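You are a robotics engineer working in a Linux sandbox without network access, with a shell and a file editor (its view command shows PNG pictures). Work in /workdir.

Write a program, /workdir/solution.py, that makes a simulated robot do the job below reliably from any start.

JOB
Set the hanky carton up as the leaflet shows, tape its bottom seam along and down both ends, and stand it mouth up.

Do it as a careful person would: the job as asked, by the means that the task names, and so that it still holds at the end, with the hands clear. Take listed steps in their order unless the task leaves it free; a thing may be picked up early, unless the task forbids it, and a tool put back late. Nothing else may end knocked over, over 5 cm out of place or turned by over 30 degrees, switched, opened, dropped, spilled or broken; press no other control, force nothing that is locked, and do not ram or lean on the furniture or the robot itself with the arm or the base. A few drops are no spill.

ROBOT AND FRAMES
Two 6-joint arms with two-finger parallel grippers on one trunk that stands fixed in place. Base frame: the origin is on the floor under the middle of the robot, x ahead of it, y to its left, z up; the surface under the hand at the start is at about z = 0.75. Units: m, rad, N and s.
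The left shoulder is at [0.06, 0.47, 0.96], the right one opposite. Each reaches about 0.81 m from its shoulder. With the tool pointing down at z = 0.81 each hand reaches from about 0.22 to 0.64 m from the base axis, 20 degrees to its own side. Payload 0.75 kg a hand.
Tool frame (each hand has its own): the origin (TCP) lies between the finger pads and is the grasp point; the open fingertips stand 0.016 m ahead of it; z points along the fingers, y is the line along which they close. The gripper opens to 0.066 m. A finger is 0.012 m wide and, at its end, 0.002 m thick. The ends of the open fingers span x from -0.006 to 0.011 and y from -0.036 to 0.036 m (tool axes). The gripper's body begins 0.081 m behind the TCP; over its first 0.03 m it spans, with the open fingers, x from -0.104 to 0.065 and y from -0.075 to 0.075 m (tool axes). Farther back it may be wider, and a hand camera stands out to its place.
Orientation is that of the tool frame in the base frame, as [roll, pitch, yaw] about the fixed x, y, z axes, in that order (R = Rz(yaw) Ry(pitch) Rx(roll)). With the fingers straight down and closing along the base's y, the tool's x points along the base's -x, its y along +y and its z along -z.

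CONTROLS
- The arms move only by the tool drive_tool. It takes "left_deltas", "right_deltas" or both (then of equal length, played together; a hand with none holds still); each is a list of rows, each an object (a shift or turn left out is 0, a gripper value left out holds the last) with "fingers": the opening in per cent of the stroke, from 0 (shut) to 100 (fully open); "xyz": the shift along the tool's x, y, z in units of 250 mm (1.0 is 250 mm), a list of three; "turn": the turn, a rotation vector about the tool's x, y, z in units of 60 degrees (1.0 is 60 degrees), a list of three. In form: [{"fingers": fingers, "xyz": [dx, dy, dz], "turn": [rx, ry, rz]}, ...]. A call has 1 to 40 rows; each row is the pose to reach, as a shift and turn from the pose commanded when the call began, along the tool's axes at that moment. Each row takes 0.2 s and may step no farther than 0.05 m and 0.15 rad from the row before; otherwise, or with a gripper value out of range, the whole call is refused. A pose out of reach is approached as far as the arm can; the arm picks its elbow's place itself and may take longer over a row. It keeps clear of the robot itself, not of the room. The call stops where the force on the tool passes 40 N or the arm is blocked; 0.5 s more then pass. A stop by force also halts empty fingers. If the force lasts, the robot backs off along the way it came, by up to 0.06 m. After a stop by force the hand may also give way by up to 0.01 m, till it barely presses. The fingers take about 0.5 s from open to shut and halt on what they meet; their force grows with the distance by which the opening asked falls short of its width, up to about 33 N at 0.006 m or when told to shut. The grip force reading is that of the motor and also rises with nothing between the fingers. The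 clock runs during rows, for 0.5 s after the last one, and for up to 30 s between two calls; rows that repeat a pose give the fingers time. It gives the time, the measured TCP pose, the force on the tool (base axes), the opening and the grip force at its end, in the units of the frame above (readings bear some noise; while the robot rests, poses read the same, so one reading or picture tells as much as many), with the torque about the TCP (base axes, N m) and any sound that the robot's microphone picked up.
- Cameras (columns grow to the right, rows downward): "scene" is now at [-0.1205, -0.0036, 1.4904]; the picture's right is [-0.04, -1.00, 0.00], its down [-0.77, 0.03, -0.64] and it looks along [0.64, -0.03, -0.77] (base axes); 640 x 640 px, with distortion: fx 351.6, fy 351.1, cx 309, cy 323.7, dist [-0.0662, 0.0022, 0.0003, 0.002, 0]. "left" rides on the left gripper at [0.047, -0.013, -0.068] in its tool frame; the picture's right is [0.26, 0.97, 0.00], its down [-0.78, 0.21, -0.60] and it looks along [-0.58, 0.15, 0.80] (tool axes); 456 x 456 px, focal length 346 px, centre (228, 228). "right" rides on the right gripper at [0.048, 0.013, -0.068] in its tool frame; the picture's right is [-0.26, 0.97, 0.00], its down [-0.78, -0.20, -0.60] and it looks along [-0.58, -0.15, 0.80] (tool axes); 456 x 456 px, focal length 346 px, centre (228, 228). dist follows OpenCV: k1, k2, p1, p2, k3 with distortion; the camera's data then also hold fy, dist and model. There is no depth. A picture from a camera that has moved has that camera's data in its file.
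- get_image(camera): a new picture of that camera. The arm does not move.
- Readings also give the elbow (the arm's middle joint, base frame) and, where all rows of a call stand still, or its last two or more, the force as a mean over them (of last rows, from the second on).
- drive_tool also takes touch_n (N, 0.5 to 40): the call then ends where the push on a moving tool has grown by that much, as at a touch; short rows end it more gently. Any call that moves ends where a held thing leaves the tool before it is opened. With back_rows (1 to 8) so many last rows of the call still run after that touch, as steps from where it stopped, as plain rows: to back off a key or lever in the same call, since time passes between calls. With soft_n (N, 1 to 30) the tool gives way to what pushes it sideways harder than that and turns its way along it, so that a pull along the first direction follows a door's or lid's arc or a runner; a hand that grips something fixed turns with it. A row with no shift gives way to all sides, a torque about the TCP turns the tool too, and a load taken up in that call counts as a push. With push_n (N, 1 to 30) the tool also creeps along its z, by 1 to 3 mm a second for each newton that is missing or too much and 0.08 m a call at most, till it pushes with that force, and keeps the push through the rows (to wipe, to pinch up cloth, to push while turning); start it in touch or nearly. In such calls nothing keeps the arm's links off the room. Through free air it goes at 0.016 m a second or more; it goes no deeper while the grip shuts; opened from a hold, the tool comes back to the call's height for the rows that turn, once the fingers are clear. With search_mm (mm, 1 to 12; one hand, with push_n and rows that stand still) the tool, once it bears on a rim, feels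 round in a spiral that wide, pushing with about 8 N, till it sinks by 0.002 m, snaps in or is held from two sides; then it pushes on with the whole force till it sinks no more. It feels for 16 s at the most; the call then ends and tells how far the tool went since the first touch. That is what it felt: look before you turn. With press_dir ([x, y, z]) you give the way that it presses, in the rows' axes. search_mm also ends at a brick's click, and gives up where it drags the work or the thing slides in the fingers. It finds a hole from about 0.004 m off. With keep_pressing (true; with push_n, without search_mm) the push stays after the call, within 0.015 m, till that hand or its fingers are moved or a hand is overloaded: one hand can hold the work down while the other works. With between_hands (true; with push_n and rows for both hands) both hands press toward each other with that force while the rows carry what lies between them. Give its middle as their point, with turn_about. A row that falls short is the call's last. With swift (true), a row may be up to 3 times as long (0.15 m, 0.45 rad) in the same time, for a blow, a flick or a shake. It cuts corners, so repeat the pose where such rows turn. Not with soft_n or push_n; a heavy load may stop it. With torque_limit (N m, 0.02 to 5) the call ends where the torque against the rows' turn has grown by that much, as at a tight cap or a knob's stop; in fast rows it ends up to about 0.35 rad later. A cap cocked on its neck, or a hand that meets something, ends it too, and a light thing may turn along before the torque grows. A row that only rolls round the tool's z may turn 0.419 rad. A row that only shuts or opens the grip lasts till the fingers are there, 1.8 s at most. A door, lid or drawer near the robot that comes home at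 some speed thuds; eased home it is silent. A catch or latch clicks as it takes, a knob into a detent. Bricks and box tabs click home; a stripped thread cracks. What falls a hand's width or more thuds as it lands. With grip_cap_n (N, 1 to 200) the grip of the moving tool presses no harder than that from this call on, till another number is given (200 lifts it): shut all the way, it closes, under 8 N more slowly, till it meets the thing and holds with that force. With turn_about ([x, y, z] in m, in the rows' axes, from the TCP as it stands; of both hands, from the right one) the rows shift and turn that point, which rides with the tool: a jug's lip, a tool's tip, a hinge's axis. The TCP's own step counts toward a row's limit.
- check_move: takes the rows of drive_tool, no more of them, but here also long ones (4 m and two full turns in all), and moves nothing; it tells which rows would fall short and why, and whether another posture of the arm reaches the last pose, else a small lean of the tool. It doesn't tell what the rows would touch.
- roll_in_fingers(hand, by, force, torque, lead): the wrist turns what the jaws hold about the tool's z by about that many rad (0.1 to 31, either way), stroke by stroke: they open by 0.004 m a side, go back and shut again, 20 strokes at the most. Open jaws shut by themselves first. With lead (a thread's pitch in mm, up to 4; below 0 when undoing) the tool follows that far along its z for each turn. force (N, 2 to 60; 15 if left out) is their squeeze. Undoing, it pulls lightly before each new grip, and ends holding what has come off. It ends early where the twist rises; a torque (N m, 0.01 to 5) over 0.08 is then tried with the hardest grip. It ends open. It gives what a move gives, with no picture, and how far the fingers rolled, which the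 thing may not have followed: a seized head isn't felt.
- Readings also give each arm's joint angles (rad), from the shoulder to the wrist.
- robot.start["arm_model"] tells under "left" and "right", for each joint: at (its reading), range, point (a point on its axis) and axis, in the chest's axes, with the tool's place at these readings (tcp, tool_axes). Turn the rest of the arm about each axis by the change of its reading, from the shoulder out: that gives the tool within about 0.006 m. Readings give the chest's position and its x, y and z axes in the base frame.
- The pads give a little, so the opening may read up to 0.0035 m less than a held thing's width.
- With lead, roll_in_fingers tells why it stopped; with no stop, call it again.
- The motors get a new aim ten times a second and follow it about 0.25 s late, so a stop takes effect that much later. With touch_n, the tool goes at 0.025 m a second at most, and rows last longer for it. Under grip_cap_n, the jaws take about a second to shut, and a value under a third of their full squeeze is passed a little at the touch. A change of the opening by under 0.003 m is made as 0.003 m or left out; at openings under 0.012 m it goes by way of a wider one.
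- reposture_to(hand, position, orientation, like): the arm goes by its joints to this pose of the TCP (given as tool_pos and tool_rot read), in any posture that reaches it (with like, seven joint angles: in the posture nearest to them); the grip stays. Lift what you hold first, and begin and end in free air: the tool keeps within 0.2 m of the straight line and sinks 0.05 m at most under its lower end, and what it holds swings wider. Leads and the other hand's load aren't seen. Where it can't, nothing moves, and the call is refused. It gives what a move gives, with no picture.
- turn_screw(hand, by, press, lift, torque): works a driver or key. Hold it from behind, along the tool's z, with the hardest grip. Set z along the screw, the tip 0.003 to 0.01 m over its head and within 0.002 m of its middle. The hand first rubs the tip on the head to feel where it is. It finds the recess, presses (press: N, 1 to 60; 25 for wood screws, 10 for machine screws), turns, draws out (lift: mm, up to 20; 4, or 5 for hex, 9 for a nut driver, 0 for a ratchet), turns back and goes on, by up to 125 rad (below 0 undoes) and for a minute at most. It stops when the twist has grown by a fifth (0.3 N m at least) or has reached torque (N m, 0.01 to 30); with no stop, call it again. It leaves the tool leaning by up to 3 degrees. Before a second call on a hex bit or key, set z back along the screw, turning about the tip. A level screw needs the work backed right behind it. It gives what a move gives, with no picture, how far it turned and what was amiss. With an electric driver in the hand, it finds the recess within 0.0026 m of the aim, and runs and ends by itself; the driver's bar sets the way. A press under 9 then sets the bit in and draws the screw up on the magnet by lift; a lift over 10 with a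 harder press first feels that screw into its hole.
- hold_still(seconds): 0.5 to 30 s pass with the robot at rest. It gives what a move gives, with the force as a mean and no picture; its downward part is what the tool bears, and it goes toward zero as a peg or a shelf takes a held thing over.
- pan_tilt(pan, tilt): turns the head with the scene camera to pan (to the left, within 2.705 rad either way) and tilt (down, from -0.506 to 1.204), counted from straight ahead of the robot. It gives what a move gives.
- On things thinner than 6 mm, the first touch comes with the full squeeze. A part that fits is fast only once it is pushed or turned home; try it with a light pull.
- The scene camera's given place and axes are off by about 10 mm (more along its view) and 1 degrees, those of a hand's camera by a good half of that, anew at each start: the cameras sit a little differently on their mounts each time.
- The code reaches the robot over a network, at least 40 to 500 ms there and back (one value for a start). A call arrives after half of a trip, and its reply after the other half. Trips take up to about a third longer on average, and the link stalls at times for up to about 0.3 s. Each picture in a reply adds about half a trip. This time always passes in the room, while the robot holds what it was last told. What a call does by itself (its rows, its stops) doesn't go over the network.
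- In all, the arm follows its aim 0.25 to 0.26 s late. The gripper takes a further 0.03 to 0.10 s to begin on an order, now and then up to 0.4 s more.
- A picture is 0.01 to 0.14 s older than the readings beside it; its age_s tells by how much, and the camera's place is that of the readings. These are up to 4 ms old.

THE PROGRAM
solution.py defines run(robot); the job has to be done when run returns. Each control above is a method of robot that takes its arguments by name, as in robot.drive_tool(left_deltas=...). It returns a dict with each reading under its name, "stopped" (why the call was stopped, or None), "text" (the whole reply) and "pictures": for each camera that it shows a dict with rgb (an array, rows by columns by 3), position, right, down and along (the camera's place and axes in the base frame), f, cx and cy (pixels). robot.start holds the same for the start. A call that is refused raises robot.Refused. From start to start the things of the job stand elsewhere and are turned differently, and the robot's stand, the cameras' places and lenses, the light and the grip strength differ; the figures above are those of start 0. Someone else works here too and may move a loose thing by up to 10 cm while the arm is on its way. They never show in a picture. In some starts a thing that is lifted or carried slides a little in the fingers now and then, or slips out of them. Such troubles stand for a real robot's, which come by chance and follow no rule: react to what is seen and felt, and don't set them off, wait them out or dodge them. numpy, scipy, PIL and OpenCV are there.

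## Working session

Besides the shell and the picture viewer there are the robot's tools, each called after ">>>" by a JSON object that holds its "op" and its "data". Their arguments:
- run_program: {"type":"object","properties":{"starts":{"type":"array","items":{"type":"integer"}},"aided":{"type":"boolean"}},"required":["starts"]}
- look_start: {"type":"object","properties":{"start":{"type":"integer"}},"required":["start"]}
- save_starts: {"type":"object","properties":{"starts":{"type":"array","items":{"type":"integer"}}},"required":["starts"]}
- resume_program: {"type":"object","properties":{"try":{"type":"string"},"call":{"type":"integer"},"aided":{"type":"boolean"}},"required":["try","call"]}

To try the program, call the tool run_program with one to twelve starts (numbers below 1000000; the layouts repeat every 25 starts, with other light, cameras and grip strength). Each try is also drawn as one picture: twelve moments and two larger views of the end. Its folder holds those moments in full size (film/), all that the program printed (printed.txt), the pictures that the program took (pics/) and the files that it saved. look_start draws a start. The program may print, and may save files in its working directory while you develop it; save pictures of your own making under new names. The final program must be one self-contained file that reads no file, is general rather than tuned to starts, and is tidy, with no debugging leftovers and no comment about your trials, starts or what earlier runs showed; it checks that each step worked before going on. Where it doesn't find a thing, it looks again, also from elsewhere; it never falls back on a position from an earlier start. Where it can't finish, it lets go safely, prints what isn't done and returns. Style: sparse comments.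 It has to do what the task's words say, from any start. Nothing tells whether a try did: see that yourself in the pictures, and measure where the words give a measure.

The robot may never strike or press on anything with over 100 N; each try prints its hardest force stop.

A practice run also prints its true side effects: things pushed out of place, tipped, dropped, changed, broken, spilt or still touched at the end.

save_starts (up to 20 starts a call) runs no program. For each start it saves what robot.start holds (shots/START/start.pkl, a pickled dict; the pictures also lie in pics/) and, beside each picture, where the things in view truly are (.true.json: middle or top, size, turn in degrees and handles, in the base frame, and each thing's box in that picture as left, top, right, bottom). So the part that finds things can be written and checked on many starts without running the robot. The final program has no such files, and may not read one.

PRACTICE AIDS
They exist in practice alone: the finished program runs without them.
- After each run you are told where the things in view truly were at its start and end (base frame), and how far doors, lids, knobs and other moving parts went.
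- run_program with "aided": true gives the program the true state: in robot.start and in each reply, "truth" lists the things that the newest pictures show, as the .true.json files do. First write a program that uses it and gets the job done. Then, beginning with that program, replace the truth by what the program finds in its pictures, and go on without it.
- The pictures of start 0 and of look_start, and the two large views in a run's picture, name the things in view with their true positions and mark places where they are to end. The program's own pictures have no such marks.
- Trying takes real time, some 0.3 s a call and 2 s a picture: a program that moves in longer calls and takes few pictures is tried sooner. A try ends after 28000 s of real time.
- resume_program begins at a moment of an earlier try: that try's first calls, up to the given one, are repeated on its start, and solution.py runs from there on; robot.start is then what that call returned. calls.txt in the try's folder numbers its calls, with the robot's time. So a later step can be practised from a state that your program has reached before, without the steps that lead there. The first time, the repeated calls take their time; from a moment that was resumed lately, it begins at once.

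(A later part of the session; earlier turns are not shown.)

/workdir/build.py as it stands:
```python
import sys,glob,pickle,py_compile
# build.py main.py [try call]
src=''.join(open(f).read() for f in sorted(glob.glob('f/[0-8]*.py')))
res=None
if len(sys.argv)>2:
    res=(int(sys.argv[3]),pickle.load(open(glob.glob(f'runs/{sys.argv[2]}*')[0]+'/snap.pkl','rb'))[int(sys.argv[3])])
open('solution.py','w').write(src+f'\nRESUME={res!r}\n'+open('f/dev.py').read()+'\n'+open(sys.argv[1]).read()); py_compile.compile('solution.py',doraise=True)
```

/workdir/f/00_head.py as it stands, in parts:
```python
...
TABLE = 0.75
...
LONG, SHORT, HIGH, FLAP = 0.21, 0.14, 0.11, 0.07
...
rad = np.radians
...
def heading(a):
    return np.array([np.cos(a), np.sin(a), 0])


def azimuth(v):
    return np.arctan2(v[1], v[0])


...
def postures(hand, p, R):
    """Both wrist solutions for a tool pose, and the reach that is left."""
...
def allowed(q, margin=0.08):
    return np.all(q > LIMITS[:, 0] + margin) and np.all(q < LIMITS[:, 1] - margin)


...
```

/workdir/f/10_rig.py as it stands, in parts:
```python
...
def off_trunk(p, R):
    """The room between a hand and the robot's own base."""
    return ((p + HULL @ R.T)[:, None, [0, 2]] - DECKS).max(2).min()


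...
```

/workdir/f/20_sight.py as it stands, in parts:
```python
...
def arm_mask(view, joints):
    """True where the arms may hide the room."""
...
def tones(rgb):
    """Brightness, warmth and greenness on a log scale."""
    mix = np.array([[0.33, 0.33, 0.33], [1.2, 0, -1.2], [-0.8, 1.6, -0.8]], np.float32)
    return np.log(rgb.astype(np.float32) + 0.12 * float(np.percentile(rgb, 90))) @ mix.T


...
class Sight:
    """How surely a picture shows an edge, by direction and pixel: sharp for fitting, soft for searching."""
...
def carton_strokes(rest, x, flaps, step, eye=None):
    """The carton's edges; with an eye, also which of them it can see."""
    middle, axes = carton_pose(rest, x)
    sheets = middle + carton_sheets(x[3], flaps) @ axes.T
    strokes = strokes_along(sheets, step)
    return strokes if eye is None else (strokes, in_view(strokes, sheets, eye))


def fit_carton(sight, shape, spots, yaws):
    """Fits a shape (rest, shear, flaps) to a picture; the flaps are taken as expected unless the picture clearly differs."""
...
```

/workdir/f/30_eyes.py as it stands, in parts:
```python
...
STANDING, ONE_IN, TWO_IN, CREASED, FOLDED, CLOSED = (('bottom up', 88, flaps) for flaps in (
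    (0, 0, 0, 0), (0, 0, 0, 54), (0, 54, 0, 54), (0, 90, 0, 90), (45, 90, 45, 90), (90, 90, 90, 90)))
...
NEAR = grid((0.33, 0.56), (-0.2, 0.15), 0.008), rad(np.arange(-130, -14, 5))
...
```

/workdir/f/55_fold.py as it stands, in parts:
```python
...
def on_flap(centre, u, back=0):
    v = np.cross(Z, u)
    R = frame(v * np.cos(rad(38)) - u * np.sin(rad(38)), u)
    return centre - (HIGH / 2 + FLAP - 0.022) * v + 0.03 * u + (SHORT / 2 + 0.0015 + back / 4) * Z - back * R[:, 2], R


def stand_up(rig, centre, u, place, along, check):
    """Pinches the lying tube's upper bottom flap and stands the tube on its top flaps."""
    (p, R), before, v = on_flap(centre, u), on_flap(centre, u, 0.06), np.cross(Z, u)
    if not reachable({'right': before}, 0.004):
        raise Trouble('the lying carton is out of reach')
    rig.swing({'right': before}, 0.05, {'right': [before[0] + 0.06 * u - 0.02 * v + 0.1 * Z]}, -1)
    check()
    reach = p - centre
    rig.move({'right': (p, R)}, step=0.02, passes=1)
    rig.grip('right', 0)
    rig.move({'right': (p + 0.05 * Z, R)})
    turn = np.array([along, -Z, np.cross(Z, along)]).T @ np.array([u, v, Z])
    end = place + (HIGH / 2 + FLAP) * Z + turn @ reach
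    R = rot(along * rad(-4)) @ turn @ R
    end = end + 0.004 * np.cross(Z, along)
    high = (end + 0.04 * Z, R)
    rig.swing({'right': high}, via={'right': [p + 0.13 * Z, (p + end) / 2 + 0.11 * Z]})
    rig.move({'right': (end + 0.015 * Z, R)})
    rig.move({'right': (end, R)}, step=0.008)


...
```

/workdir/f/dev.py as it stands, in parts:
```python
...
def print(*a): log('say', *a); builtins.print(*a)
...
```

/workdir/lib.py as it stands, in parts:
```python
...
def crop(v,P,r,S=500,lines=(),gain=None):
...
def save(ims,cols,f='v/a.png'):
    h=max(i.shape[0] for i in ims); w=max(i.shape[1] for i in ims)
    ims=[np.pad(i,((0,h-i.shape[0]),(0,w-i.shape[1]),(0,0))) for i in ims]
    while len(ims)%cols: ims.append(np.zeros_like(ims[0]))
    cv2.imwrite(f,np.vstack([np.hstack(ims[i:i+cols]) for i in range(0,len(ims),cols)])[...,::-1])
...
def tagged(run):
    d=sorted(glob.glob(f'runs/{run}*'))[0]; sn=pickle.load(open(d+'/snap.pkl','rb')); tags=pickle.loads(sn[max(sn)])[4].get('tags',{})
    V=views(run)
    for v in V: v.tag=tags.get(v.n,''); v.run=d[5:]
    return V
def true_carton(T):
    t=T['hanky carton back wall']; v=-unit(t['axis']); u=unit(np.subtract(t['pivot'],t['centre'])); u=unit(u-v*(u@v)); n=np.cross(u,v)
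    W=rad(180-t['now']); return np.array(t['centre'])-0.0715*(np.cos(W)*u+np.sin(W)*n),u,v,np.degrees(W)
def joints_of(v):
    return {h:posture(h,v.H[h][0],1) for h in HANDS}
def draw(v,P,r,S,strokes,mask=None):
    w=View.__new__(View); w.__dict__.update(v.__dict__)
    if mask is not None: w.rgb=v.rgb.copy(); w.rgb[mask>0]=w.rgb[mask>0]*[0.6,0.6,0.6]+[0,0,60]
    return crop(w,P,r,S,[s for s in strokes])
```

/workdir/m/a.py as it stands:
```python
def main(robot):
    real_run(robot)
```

```bash
cd /workdir; cat > t2.py <<'E'
from lib import *
for x,y,a in ((0.426,0,-86),(0.434,0.006,-88),(0.44,0.01,-90),(0.45,0.01,-90),(0.47,0.01,-90),(0.435,0.01,-100),(0.435,0.01,-80),(0.435,0.06,-90),(0.435,-0.06,-90),(0.5,0.0,-90),(0.40,0.0,-90)):
    c=np.array([x,y,TABLE+SHORT/2+0.003]); u=heading(rad(a))
    for back in (0.06,0):
        p=on_flap(c,u,back); qs,left=postures('right',*p)
        print(x,y,a,back,round(left,3),round(off_trunk(*p),3),[bool(allowed(q)) for q in qs],qs.round(2).tolist())
E
python3 t2.py
```

```text
0.426 0 -86 0.06 0.332 0.004 [True, True] [[1.3, 0.48, 2.4, -2.56, 1.35, 1.43], [1.3, 0.48, 2.4, 0.58, -1.35, -1.71]]
0.426 0 -86 0 0.278 0.019 [True, True] [[1.2, 0.59, 2.2, -2.65, 1.26, 1.41], [1.2, 0.59, 2.2, 0.49, -1.26, -1.74]]
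0.434 0.006 -88 0.06 0.317 0.004 [True, True] [[1.31, 0.49, 2.34, -2.51, 1.32, 1.39], [1.31, 0.49, 2.34, 0.64, -1.32, -1.75]]
0.434 0.006 -88 0 0.264 0.023 [True, True] [[1.21, 0.61, 2.14, -2.6, 1.23, 1.37], [1.21, 0.61, 2.14, 0.54, -1.23, -1.77]]
0.44 0.01 -90 0.06 0.303 0.004 [True, True] [[1.33, 0.51, 2.29, -2.45, 1.31, 1.36], [1.33, 0.51, 2.29, 0.69, -1.31, -1.78]]
0.44 0.01 -90 0 0.252 0.026 [True, True] [[1.22, 0.63, 2.09, -2.54, 1.21, 1.34], [1.22, 0.63, 2.09, 0.6, -1.21, -1.81]]
0.45 0.01 -90 0.06 0.3 0.014 [True, True] [[1.29, 0.51, 2.28, -2.48, 1.29, 1.36], [1.29, 0.51, 2.28, 0.66, -1.29, -1.78]]
0.45 0.01 -90 0 0.248 0.035 [True, True] [[1.19, 0.63, 2.08, -2.57, 1.2, 1.34], [1.19, 0.63, 2.08, 0.57, -1.2, -1.8]]
0.47 0.01 -90 0.06 0.294 0.034 [True, True] [[1.23, 0.52, 2.26, -2.54, 1.27, 1.37], [1.23, 0.52, 2.26, 0.6, -1.27, -1.77]]
0.47 0.01 -90 0 0.241 0.035 [True, True] [[1.14, 0.64, 2.04, -2.62, 1.17, 1.35], [1.14, 0.64, 2.04, 0.52, -1.17, -1.79]]
0.435 0.01 -100 0.06 0.254 0.004 [True, True] [[1.46, 0.58, 2.1, -2.12, 1.32, 1.18], [1.46, 0.58, 2.1, 1.02, -1.32, -1.96]]
0.435 0.01 -100 0 0.215 0.019 [True, True] [[1.33, 0.68, 1.94, -2.23, 1.23, 1.17], [1.33, 0.68, 1.94, 0.91, -1.23, -1.98]]
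0.435 0.01 -80 0.06 0.34 0.021 [True, True] [[1.16, 0.47, 2.43, -2.81, 1.34, 1.49], [1.16, 0.47, 2.43, 0.33, -1.34, -1.65]]
0.435 0.01 -80 0 0.28 0.035 [True, True] [[1.1, 0.59, 2.21, -2.86, 1.23, 1.48], [1.1, 0.59, 2.21, 0.28, -1.23, -1.66]]
0.435 0.06 -90 0.06 0.256 0.004 [True, True] [[1.38, 0.58, 2.11, -2.37, 1.23, 1.26], [1.38, 0.58, 2.11, 0.77, -1.23, -1.88]]
0.435 0.06 -90 0 0.207 0.021 [True, True] [[1.28, 0.7, 1.9, -2.45, 1.13, 1.24], [1.28, 0.7, 1.9, 0.69, -1.13, -1.91]]
0.435 -0.06 -90 0.06 0.371 0.004 [True, True] [[1.27, 0.44, 2.54, -2.52, 1.44, 1.48], [1.27, 0.44, 2.54, 0.62, -1.44, -1.66]]
0.435 -0.06 -90 0 0.317 0.021 [True, True] [[1.15, 0.55, 2.35, -2.64, 1.35, 1.45], [1.15, 0.55, 2.35, 0.5, -1.35, -1.69]]
0.5 0.0 -90 0.06 0.292 0.039 [True, True] [[1.13, 0.52, 2.25, -2.65, 1.25, 1.4], [1.13, 0.52, 2.25, 0.49, -1.25, -1.74]]
0.5 0.0 -90 0 0.236 0.041 [True, True] [[1.06, 0.65, 2.03, -2.71, 1.14, 1.38], [1.06, 0.65, 2.03, 0.43, -1.14, -1.76]]
0.4 0.0 -90 0.06 0.32 0.004 [True, True] [[1.46, 0.49, 2.36, -2.33, 1.36, 1.36], [1.46, 0.49, 2.36, 0.82, -1.36, -1.79]]
0.4 0.0 -90 0 0.273 0.011 [True, True] [[1.33, 0.6, 2.17, -2.45, 1.28, 1.34], [1.33, 0.6, 2.17, 0.7, -1.28, -1.8]]
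```

```bash
cd /workdir; sed -i "s/if not reachable({'right': before}, 0.004):/if not reachable({'right': before}, 0.004, 0):/" f/55_fold.py; python3 build.py m/a.py
```

```text
(no output)
```

>>> {"op": "run_program", "data": {"starts": [31,46,27], "aided": true}}

```text
start 31: the program ran to its end; ended at 1388 s after 572 calls; force stops 0; side effects: none; picture: runs/074_start31/film.png
truly, at the start (base frame, m): hanky carton middle [0.466, 0.077, 0.751], turned -97.0 degrees; hanky carton left bottom flap middle [0.384, 0.123, 0.757], turned to 0.0 degrees (shut 90.0, open 0.0); hanky carton front bottom flap middle [0.377, 0.089, 0.751], turned to 0.0 degrees (shut 90.0, open 0.0); hanky carton left wall middle [0.471, 0.112, 0.757], turned to 2.0 degrees (shut 90.0, open 0.0); hanky carton back bottom flap middle [0.359, -0.05, 0.76], turned to 0.0 degrees (shut 90.0, open 0.0); hanky carton left top flap middle [0.557, 0.101, 0.757], turned to 0.0 degrees (shut 90.0, open 0.0); hanky carton front top flap middle [0.556, 0.066, 0.751], turned to 0.0 degrees (shut 90.0, open 0.0); hanky carton back wall middle [0.449, -0.062, 0.76], turned to 178.0 degrees (shut 90.0, open 0.0); marker pen middle [0.605, 0.375, 0.759], turned 7.0 degrees; hanky carton back top flap middle [0.538, -0.073, 0.76], turned to 0.0 degrees (shut 90.0, open 0.0); new tape roll middle [0.605, 0.465, 0.774], turned -90.0 degrees; blue tape gun middle [0.466, -0.352, 0.779], turned 8.0 degrees; carton leaflet middle [0.796, 0.104, 0.883], turned -73.0 degrees
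truly, at the end (base frame, m): hanky carton middle [0.38, -0.088, 0.875], turned -44.0 degrees; hanky carton right bottom flap middle [0.482, -0.087, 0.926], turned to 91.4 degrees (shut 90.0, open 0.0); hanky carton front bottom flap middle [0.405, -0.062, 0.93], turned to 90.3 degrees (shut 90.0, open 0.0); blue tape gun middle [0.47, -0.352, 0.779], turned 4.0 degrees; hanky carton right wall middle [0.507, -0.112, 0.875], turned to 89.2 degrees (shut 90.0, open 0.0); hanky carton back bottom flap middle [0.457, -0.012, 0.93], turned to 90.4 degrees (shut 90.0, open 0.0); hanky carton left bottom flap middle [0.38, 0.012, 0.926], turned to 91.1 degrees (shut 90.0, open 0.0); hanky carton left wall middle [0.355, 0.037, 0.875], turned to 89.2 degrees (shut 90.0, open 0.0); marker pen middle [0.605, 0.375, 0.759], turned 7.0 degrees; new tape roll middle [0.605, 0.465, 0.774], turned -90.0 degrees; hanky carton right top flap middle [0.507, -0.112, 0.788], turned to 0.1 degrees (shut 90.0, open 0.0); hanky carton back wall middle [0.482, 0.013, 0.875], turned to 90.8 degrees (shut 90.0, open 0.0); hanky carton front top flap middle [0.38, -0.088, 0.785], turned to -1.0 degrees (shut 90.0, open 0.0)
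truly, parts that move: hanky carton left bottom flap turns from 90 (shut) to 0 (open) degrees: 0 at the start, 0 to 158.5 on the way, 91.1 at the end; hanky carton front bottom flap turns from 90 (shut) to 0 (open) degrees: 0 at the start, -0.9 to 90.4 on the way, 90.3 at the end; hanky carton left wall turns from 90 (shut) to 0 (open) degrees: 2 at the start, 2 to 135.1 on the way, 89.2 at the end; hanky carton back bottom flap turns from 90 (shut) to 0 (open) degrees: 0 at the start, -5.1 to 90.4 on the way, 90.4 at the end; hanky carton left top flap turns from 90 (shut) to 0 (open) degrees: 0 at the start, 0 to 0 on the way, -0 at the end; hanky carton front top flap turns from 90 (shut) to 0 (open) degrees: 0 at the start, -4.6 to 7 on the way, -1 at the end; hanky carton back wall turns from 90 (shut) to 0 (open) degrees: 178 at the start, 45 to 178 on the way, 90.8 at the end; hanky carton back top flap turns from 90 (shut) to 0 (open) degrees: 0 at the start, -4.7 to 8.9 on the way, 1.4 at the end
Looking again, since a pose is out of reach.
Looking again, since a pose is out of reach.
Looking again, since a pose is out of reach.
Looking again, since a pose is out of reach.
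Not done: the carton is not taped and stood mouth up with the gun put back, since a pose is out of reach.

start 46: the program ran to its end; ended at 1619 s after 614 calls; force stops 0; side effects: none; picture: runs/074_start46/film.png
truly, at the start (base frame, m): hanky carton middle [0.413, -0.038, 0.751], turned -98.0 degrees; hanky carton left bottom flap middle [0.332, 0.01, 0.757], turned to 0.0 degrees (shut 90.0, open 0.0); hanky carton left wall middle [0.418, -0.003, 0.757], turned to 2.0 degrees (shut 90.0, open 0.0); hanky carton back bottom flap middle [0.304, -0.163, 0.76], turned to 0.0 degrees (shut 90.0, open 0.0); hanky carton back wall middle [0.393, -0.176, 0.76], turned to 178.0 degrees (shut 90.0, open 0.0); hanky carton front bottom flap middle [0.324, -0.025, 0.751], turned to 0.0 degrees (shut 90.0, open 0.0); hanky carton left top flap middle [0.504, -0.015, 0.757], turned to 0.0 degrees (shut 90.0, open 0.0); marker pen middle [0.555, 0.275, 0.759], turned 7.0 degrees; hanky carton front top flap middle [0.503, -0.051, 0.751], turned to 0.0 degrees (shut 90.0, open 0.0); hanky carton back top flap middle [0.483, -0.189, 0.76], turned to 0.0 degrees (shut 90.0, open 0.0); new tape roll middle [0.555, 0.365, 0.774], turned -90.0 degrees; carton leaflet middle [0.703, -0.065, 0.883], turned -79.0 degrees; blue tape gun middle [0.44, -0.448, 0.779], turned -4.0 degrees
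truly, at the end (base frame, m): hanky carton middle [0.38, -0.097, 0.875], turned -48.0 degrees; hanky carton right bottom flap middle [0.482, -0.103, 0.926], turned to 91.5 degrees (shut 90.0, open 0.0); hanky carton right wall middle [0.505, -0.13, 0.875], turned to 88.4 degrees (shut 90.0, open 0.0); hanky carton front bottom flap middle [0.406, -0.073, 0.93], turned to 90.3 degrees (shut 90.0, open 0.0); blue tape gun middle [0.445, -0.45, 0.779], turned -7.0 degrees; new tape roll middle [0.555, 0.365, 0.774], turned -90.0 degrees; hanky carton back bottom flap middle [0.462, -0.028, 0.93], turned to 90.4 degrees (shut 90.0, open 0.0); marker pen middle [0.555, 0.275, 0.759], turned 7.0 degrees; hanky carton left bottom flap middle [0.386, 0.002, 0.926], turned to 91.0 degrees (shut 90.0, open 0.0); hanky carton right top flap middle [0.505, -0.13, 0.788], turned to 0.1 degrees (shut 90.0, open 0.0); hanky carton left wall middle [0.363, 0.029, 0.875], turned to 88.4 degrees (shut 90.0, open 0.0); hanky carton front top flap middle [0.379, -0.097, 0.785], turned to -0.8 degrees (shut 90.0, open 0.0); hanky carton back wall middle [0.489, -0.004, 0.875], turned to 91.6 degrees (shut 90.0, open 0.0)
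truly, parts that move: hanky carton left bottom flap turns from 90 (shut) to 0 (open) degrees: 0 at the start, 0 to 158 on the way, 91 at the end; hanky carton left wall turns from 90 (shut) to 0 (open) degrees: 2 at the start, 2 to 135 on the way, 88.4 at the end; hanky carton back bottom flap turns from 90 (shut) to 0 (open) degrees: 0 at the start, -4.6 to 90.4 on the way, 90.4 at the end; hanky carton back wall turns from 90 (shut) to 0 (open) degrees: 178 at the start, 45 to 178 on the way, 91.6 at the end; hanky carton front bottom flap turns from 90 (shut) to 0 (open) degrees: 0 at the start, -0.8 to 90.5 on the way, 90.3 at the end; hanky carton left top flap turns from 90 (shut) to 0 (open) degrees: 0 at the start, 0 to 0 on the way, 0 at the end; hanky carton front top flap turns from 90 (shut) to 0 (open) degrees: 0 at the start, -3.7 to 11.7 on the way, -0.8 at the end; hanky carton back top flap turns from 90 (shut) to 0 (open) degrees: 0 at the start, -6.8 to 8.4 on the way, 1.3 at the end
Looking again, since a pose is out of reach.
Looking again, since a pose is out of reach.
Looking again, since a pose is out of reach.
Looking again, since a pose is out of reach.
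Not done: the carton is not taped and stood mouth up with the gun put back, since the steps do not have their effect.

start 27: the program ran to its end; ended at 1489 s after 600 calls; force stops 0; side effects: none; picture: runs/074_start27/film.png
truly, at the start (base frame, m): hanky carton back top flap middle [0.359, -0.109, 0.76], turned to 0.0 degrees (shut 90.0, open 0.0); hanky carton back wall middle [0.341, -0.02, 0.76], turned to 178.0 degrees (shut 90.0, open 0.0); hanky carton back bottom flap middle [0.323, 0.068, 0.76], turned to 0.0 degrees (shut 90.0, open 0.0); hanky carton front bottom flap middle [0.46, 0.096, 0.751], turned to 0.0 degrees (shut 90.0, open 0.0); hanky carton left bottom flap middle [0.495, 0.1, 0.757], turned to 0.0 degrees (shut 90.0, open 0.0); hanky carton front top flap middle [0.496, -0.081, 0.751], turned to 0.0 degrees (shut 90.0, open 0.0); hanky carton left top flap middle [0.53, -0.071, 0.757], turned to 0.0 degrees (shut 90.0, open 0.0); marker pen middle [0.555, 0.275, 0.759], turned 7.0 degrees; hanky carton left wall middle [0.513, 0.014, 0.757], turned to 2.0 degrees (shut 90.0, open 0.0); new tape roll middle [0.555, 0.365, 0.774], turned -90.0 degrees; blue tape gun middle [0.463, -0.434, 0.779], turned -1.0 degrees
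truly, at the end (base frame, m): hanky carton middle [0.38, -0.098, 0.875], turned -44.0 degrees; hanky carton right bottom flap middle [0.483, -0.096, 0.927], turned to 90.7 degrees (shut 90.0, open 0.0); hanky carton front bottom flap middle [0.404, -0.072, 0.93], turned to 90.3 degrees (shut 90.0, open 0.0); hanky carton right wall middle [0.508, -0.122, 0.875], turned to 88.1 degrees (shut 90.0, open 0.0); blue tape gun middle [0.484, -0.435, 0.779], turned -6.0 degrees; new tape roll middle [0.555, 0.365, 0.774], turned -90.0 degrees; hanky carton back bottom flap middle [0.458, -0.023, 0.93], turned to 90.4 degrees (shut 90.0, open 0.0); marker pen middle [0.555, 0.275, 0.759], turned 7.0 degrees; hanky carton left bottom flap middle [0.379, 0.001, 0.927], turned to 90.5 degrees (shut 90.0, open 0.0); hanky carton right top flap middle [0.507, -0.122, 0.788], turned to 0.2 degrees (shut 90.0, open 0.0); hanky carton left wall middle [0.355, 0.027, 0.875], turned to 88.1 degrees (shut 90.0, open 0.0); hanky carton front top flap middle [0.379, -0.098, 0.785], turned to -1.4 degrees (shut 90.0, open 0.0); hanky carton back wall middle [0.482, 0.002, 0.875], turned to 91.9 degrees (shut 90.0, open 0.0)
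truly, parts that move: hanky carton back top flap turns from 90 (shut) to 0 (open) degrees: 0 at the start, -3.1 to 8.5 on the way, 1.4 at the end; hanky carton back wall turns from 90 (shut) to 0 (open) degrees: 178 at the start, 45 to 178 on the way, 91.9 at the end; hanky carton back bottom flap turns from 90 (shut) to 0 (open) degrees: 0 at the start, -4.3 to 90.4 on the way, 90.4 at the end; hanky carton front bottom flap turns from 90 (shut) to 0 (open) degrees: 0 at the start, -1.5 to 90.4 on the way, 90.3 at the end; hanky carton left bottom flap turns from 90 (shut) to 0 (open) degrees: 0 at the start, 0 to 157.7 on the way, 90.5 at the end; hanky carton front top flap turns from 90 (shut) to 0 (open) degrees: 0 at the start, -4.1 to 10.9 on the way, -1.4 at the end; hanky carton left top flap turns from 90 (shut) to 0 (open) degrees: 0 at the start, 0 to 0 on the way, 0 at the end; hanky carton left wall turns from 90 (shut) to 0 (open) degrees: 2 at the start, 2 to 135 on the way, 88.1 at the end
Looking again, since a pose is out of reach.
Looking again, since a pose is out of reach.
Looking again, since a pose is out of reach.
Looking again, since a pose is out of reach.
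Not done: the carton is not taped and stood mouth up with the gun put back, since a pose is out of reach.
```

```bash
cd /workdir; ./S 074_start31 190 200 | head -100
```

```text
== /workdir/runs/074_start31
say agree [189 289 156 224 116 191 157 151 230 228 175 197 230 161 186 154 156] doubt [0.02 0.06 0.05 0.02 0.02 0.45] [0.03 0.05 0.04 0.01 0.01 0.44]
28 39s see edge 0.272 (2s)
29 39s see lying [464 8] -98 W2 [0 0 0 0] q0.36/262 d[6 -1] -0 W=2   (19s)
say step open
30 39s see gun [503 -342] 8 d[4 -4] (7s)
32 82s see lying [464 8] -97 W2 [0 0 0 0] q0.37/276 d[6 -1] 0 W=2   (22s)
59 139s see lying [427 -0] -86 W85 [0 0 0 0] q0.40/308 d[4 0] 0 W=86   (10s)
say step stand
61 154s see lying [427 -4] -86 W88 [0 0 0 0] q0.39/253 d[4 -3] 0 W=86   (5s)
71 172s see bottom up [401 -7] -91 W85 [0 0 0 0] q0.38/263 d[4 -5] 1 W=85   (9s)
say step fold_left
73 185s see bottom up [401 -7] -91 W85 [0 0 3 0] q0.39/249 d[4 -4] 1 W=85   (6s)
76 193s see bottom up [393 15] -89 W104 [0 0 0 0] q0.38/259 d[1 18] 1 W=87   (5s)
89 214s see bottom up [400 -10] -90 W89 [ 0  0  3 54] q0.40/264 d[4 -4] 1 W=90 lB=56  (10s)
say step fold_right
91 226s see bottom up [400 -10] -91 W89 [ 0  0  3 54] q0.39/251 d[5 -4] 1 W=90 lB=56  (5s)
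107 250s see bottom up [414 -8] -90 W88 [ 0 57  0 54] q0.38/211 d[1 -5] 0 W=88 lB=56 rB=55  (7s)
say step crease
109 261s see bottom up [414 -7] -89 W88 [ 0 57  0 54] q0.37/200 d[1 -4] 1 W=88 lB=56 rB=55  (5s)
119 278s see bottom up [411 -7] -89 W90 [ 0 90  3 93] q0.36/182 d[1 -3] 0 W=89 lB=91 rB=90  (10s)
say step <lambda>
122 293s see bottom up [411 -7] -90 W90 [ 0 90  0 96] q0.35/195 d[2 -3] -0 W=89 lB=91 rB=90  (6s)
130 309s see bottom up [406 -83] -39 W87 [ 0 90  0 90] q0.49/407 d[2 -3] 0 W=87 lB=91 rB=90  (10s)
say step fold_longs
132 322s see bottom up [407 -83] -40 W87 [ 0 90  0 90] q0.48/404 d[2 -2] 0 W=87 lB=91 rB=90  (6s)
143 341s see bottom up [398 -91] -42 W89 [45 90 42 84] q0.56/416 d[2 -3] 1 W=89 bB=42 fB=48 lB=91 rB=90  (12s)
say step tape_seam
146 358s see bottom up [399 -91] -42 W89 [48 84 42 84] q0.52/300 d[3 -3] 1 W=89 bB=42 fB=48 lB=91 rB=90  (4s)
150 366s see gun [504 -342] 8 d[4 -4] (6s)
152 378s see gun [504 -342] 8 d[5 -4] (7s)
157 390s see bottom up [399 -90] -42 W89 [90 90 90 90] q0.48/232 d[4 -4] 1 W=89 bB=90 fB=90 lB=91 rB=91  (11s)
160 410s see held [-5 -1 -5] [-1.3  1.   0.5] (2s)
  !! 196 drive_tool heard: snap
210 502s see bottom up [398 -90] -42 W88 [12 87 33 84] q0.52/422 d[3 -3] 1 W=89 bB=90 fB=90 lB=91 rB=91  (7s)
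say step fold_longs
212 511s see bottom up [398 -90] -42 W88 [12 87 33 84] q0.50/418 d[3 -3] 1 W=89 bB=90 fB=90 lB=91 rB=91  (5s)
221 527s see bottom up [403 -83] -43 W89 [12 87 33 84] q0.45/339 d[2 -4] 1 W=89 bB=90 fB=90 lB=91 rB=91  (10s)
say step fold_longs
223 538s see bottom up [402 -83] -43 W89 [12 87 33 84] q0.45/355 d[2 -4] 1 W=89 bB=90 fB=90 lB=91 rB=91  (5s)
232 554s see bottom up [403 -82] -43 W89 [12 87 33 84] q0.45/334 d[2 -4] 1 W=89 bB=90 fB=90 lB=91 rB=91  (7s)
say step fold_longs
234 562s see bottom up [402 -82] -43 W89 [12 87 33 84] q0.45/355 d[2 -4] 1 W=89 bB=90 fB=90 lB=91 rB=91  (6s)
243 578s see bottom up [410 -69] -43 W89 [ 9 87 66 84] q0.51/364 d[2 -4] 1 W=89 bB=90 fB=90 lB=91 rB=91  (9s)
say step fold_longs
245 588s see bottom up [410 -69] -43 W89 [ 9 87 66 84] q0.50/381 d[2 -4] 1 W=89 bB=90 fB=90 lB=91 rB=91  (5s)
254 604s see bottom up [419 -57] -45 W88 [ 6 87 66 84] q0.51/374 d[2 -2] 0 W=89 bB=90 fB=90 lB=91 rB=91  (10s)
say step fold_longs
256 615s see bottom up [419 -57] -45 W88 [ 6 87 66 84] q0.50/385 d[2 -2] 0 W=89 bB=90 fB=90 lB=91 rB=91  (5s)
265 631s see bottom up [425 -50] -45 W89 [ 6 87 66 84] q0.49/348 d[1 -2] 0 W=89 bB=90 fB=90 lB=91 rB=91  (10s)
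say step fold_longs
267 642s see bottom up [425 -50] -45 W88 [ 6 87 66 84] q0.49/363 d[1 -2] 0 W=89 bB=90 fB=90 lB=91 rB=91  (5s)
276 657s see bottom up [433 -39] -45 W88 [ 3 87 39 87] q0.51/368 d[3 -2] 0 W=89 bB=90 fB=90 lB=91 rB=91  (9s)
say step <lambda>
279 669s see bottom up [433 -39] -45 W88 [ 3 87 39 84] q0.49/391 d[2 -2] 0 W=89 bB=90 fB=90 lB=91 rB=91  (5s)
285 681s see bottom up [433 -39] -45 W88 [ 3 90 39 87] q0.46/325 d[2 -2] 0 W=89 bB=90 fB=90 lB=91 rB=91  (9s)
say step <lambda>
288 692s see bottom up [433 -39] -45 W88 [ 3 87 39 84] q0.49/381 d[2 -2] 0 W=89 bB=90 fB=90 lB=91 rB=91  (5s)
295 704s see bottom up [433 -39] -45 W88 [ 3 87 39 87] q0.47/336 d[2 -2] 0 W=89 bB=90 fB=90 lB=91 rB=91  (8s)
say step <lambda>
298 715s see bottom up [433 -39] -45 W88 [ 3 87 39 84] q0.49/386 d[2 -2] 0 W=89 bB=90 fB=90 lB=91 rB=91  (4s)
304 725s see bottom up [433 -39] -45 W88 [ 3 87 39 87] q0.47/333 d[2 -2] 0 W=89 bB=90 fB=90 lB=91 rB=91  (9s)
say step <lambda>
307 737s see bottom up [433 -39] -45 W88 [ 3 87 39 84] q0.49/387 d[2 -2] 0 W=89 bB=90 fB=90 lB=91 rB=91  (4s)
314 748s see bottom up [433 -39] -45 W88 [ 3 87 39 87] q0.47/335 d[2 -2] 0 W=89 bB=90 fB=90 lB=91 rB=91  (7s)
say step <lambda>
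317 758s see bottom up [433 -39] -45 W88 [ 3 87 39 84] q0.49/383 d[2 -2] 0 W=89 bB=90 fB=90 lB=91 rB=91  (5s)
323 769s see bottom up [433 -39] -45 W88 [ 3 87 39 87] q0.47/335 d[2 -2] 0 W=89 bB=90 fB=90 lB=91 rB=91  (9s)
say step <lambda>
326 780s see bottom up [433 -39] -45 W88 [ 3 87 39 84] q0.49/386 d[2 -2] 0 W=89 bB=90 fB=90 lB=91 rB=91  (5s)
333 793s see bottom up [433 -39] -45 W88 [ 3 90 39 90] q0.46/322 d[3 -2] 0 W=89 bB=90 fB=90 lB=91 rB=91  (9s)
say step <lambda>
  !! 334 drive_tool right hand out of reach, approached as far as the arm can: row 1 (row 1: the arm is stretched; short by 0.01 m and 0.0 rad)
say Looking again, since a pose is out of reach.
  !! 336 drive_tool right hand out of reach, approached as far as the arm can: row 1 (row 1: the arm is stretched; short by 0.011 m and 0.0 rad)
  !! 337 drive_tool right hand out of reach, approached as far as the arm can: row 31 (row 31: joint 6 at its end (1 is at the shoulder); short by 0.018 m and 0.087 rad)
  !! 338 drive_tool right hand out of reach, approached as far as the arm can: row 4 (row 4: the arm can't take that pose from this posture; short by 0.001 m and 0.157 rad)
341 817s see bottom up [433 -39] -45 W89 [ 3 87 39 87] q0.48/354 d[3 -2] 0 W=89 bB=90 fB=90 lB=91 rB=91  (12s)
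say step <lambda>
344 832s see bottom up [433 -39] -45 W88 [ 3 87 39 84] q0.49/390 d[2 -2] 0 W=89 bB=90 fB=90 lB=91 rB=91  (5s)
352 845s see bottom up [433 -39] -45 W88 [ 3 90 39 87] q0.47/337 d[2 -2] 0 W=89 bB=90 fB=90 lB=91 rB=91  (8s)
say step <lambda>
355 855s see bottom up [433 -39] -45 W88 [ 3 87 39 84] q0.49/380 d[2 -2] 0 W=89 bB=90 fB=90 lB=91 rB=91  (5s)
363 868s see bottom up [433 -39] -45 W88 [ 3 87 39 87] q0.47/335 d[2 -2] 0 W=89 bB=90 fB=90 lB=91 rB=91  (10s)
say step <lambda>
366 880s see bottom up [433 -39] -45 W88 [ 3 87 39 84] q0.49/389 d[2 -2] 0 W=89 bB=90 fB=90 lB=91 rB=91  (5s)
374 893s see bottom up [433 -39] -45 W88 [ 3 87 39 84] q0.47/335 d[2 -2] 0 W=89 bB=90 fB=90 lB=91 rB=91  (7s)
say step <lambda>
377 901s see bottom up [433 -39] -45 W88 [ 3 87 39 84] q0.49/383 d[2 -2] 0 W=89 bB=90 fB=90 lB=91 rB=91  (6s)
385 915s see bottom up [433 -39] -45 W88 [ 3 87 39 87] q0.48/340 d[2 -2] 0 W=89 bB=90 fB=90 lB=91 rB=91  (8s)
say step <lambda>
  !! 386 drive_tool right hand out of reach, approached as far as the arm can: row 1 (row 1: joint 5 at its end (1 is at the shoulder); short by 0.006 m and 0.0 rad)
say Looking again, since a pose is out of reach.
  !! 388 drive_tool right hand out of reach, approached as far as the arm can: row 1 (row 1: joint 5 at its end (1 is at the shoulder); short by 0.009 m and 0.0 rad)
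392 935s see bottom up [433 -39] -45 W88 [ 3 87 39 87] q0.49/370 d[2 -2] 0 W=89 bB=90 fB=90 lB=91 rB=91  (10s)
say step <lambda>
395 949s see bottom up [433 -39] -45 W88 [ 3 87 39 84] q0.49/382 d[2 -2] 0 W=89 bB=90 fB=90 lB=91 rB=91  (5s)
403 962s see bottom up [433 -39] -45 W88 [ 3 90 39 84] q0.46/326 d[2 -2] 0 W=89 bB=90 fB=90 lB=91 rB=91  (9s)
say step <lambda>
406 974s see bottom up [433 -39] -45 W88 [ 3 87 39 84] q0.48/381 d[2 -2] 0 W=89 bB=90 fB=90 lB=91 rB=91  (5s)
```

```bash
cd /workdir; cat > t3.py <<'E'
from lib import *
import sys
ims=[]
for run in ('074_start31','074_start46','074_start27'):
    V=[v for v in tagged(run) if v.tag=='carton']
    v=next(v for v in V if v.T['hanky carton back bottom flap']['now']>89 and v.H['left'][0][0][1]>0.3)
    s=Sight(v,arm_mask(v,joints_of(v)),tones(v.rgb))
    c=true_carton(v.T)[0]
    ims.append(crop(v,c,110,420))
    for shape in (CLOSED,FOLDED):
        f=fit_carton(s,shape,*NEAR); print(run,v.n,f.flaps,round(f.seen,2),round(f.merit))
        st,sh=carton_strokes(f.rest,[*f.place[:2],azimuth(f.u),f.shear],f.flaps,0.009,v.p)
        ims.append(draw(v,c,110,420,st[sh]))
save(ims,3)
E
python3 t3.py
```

```text
074_start31 210 [90 90 90 90] 0.47 320
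074_start31 210 [12 87 33 84] 0.52 407
074_start46 264 [90 90 90 90] 0.46 283
074_start46 264 [12 87 33 81] 0.5 355
074_start27 256 [90 90 90 90] 0.47 298
074_start27 256 [15 87 66 81] 0.5 340
```

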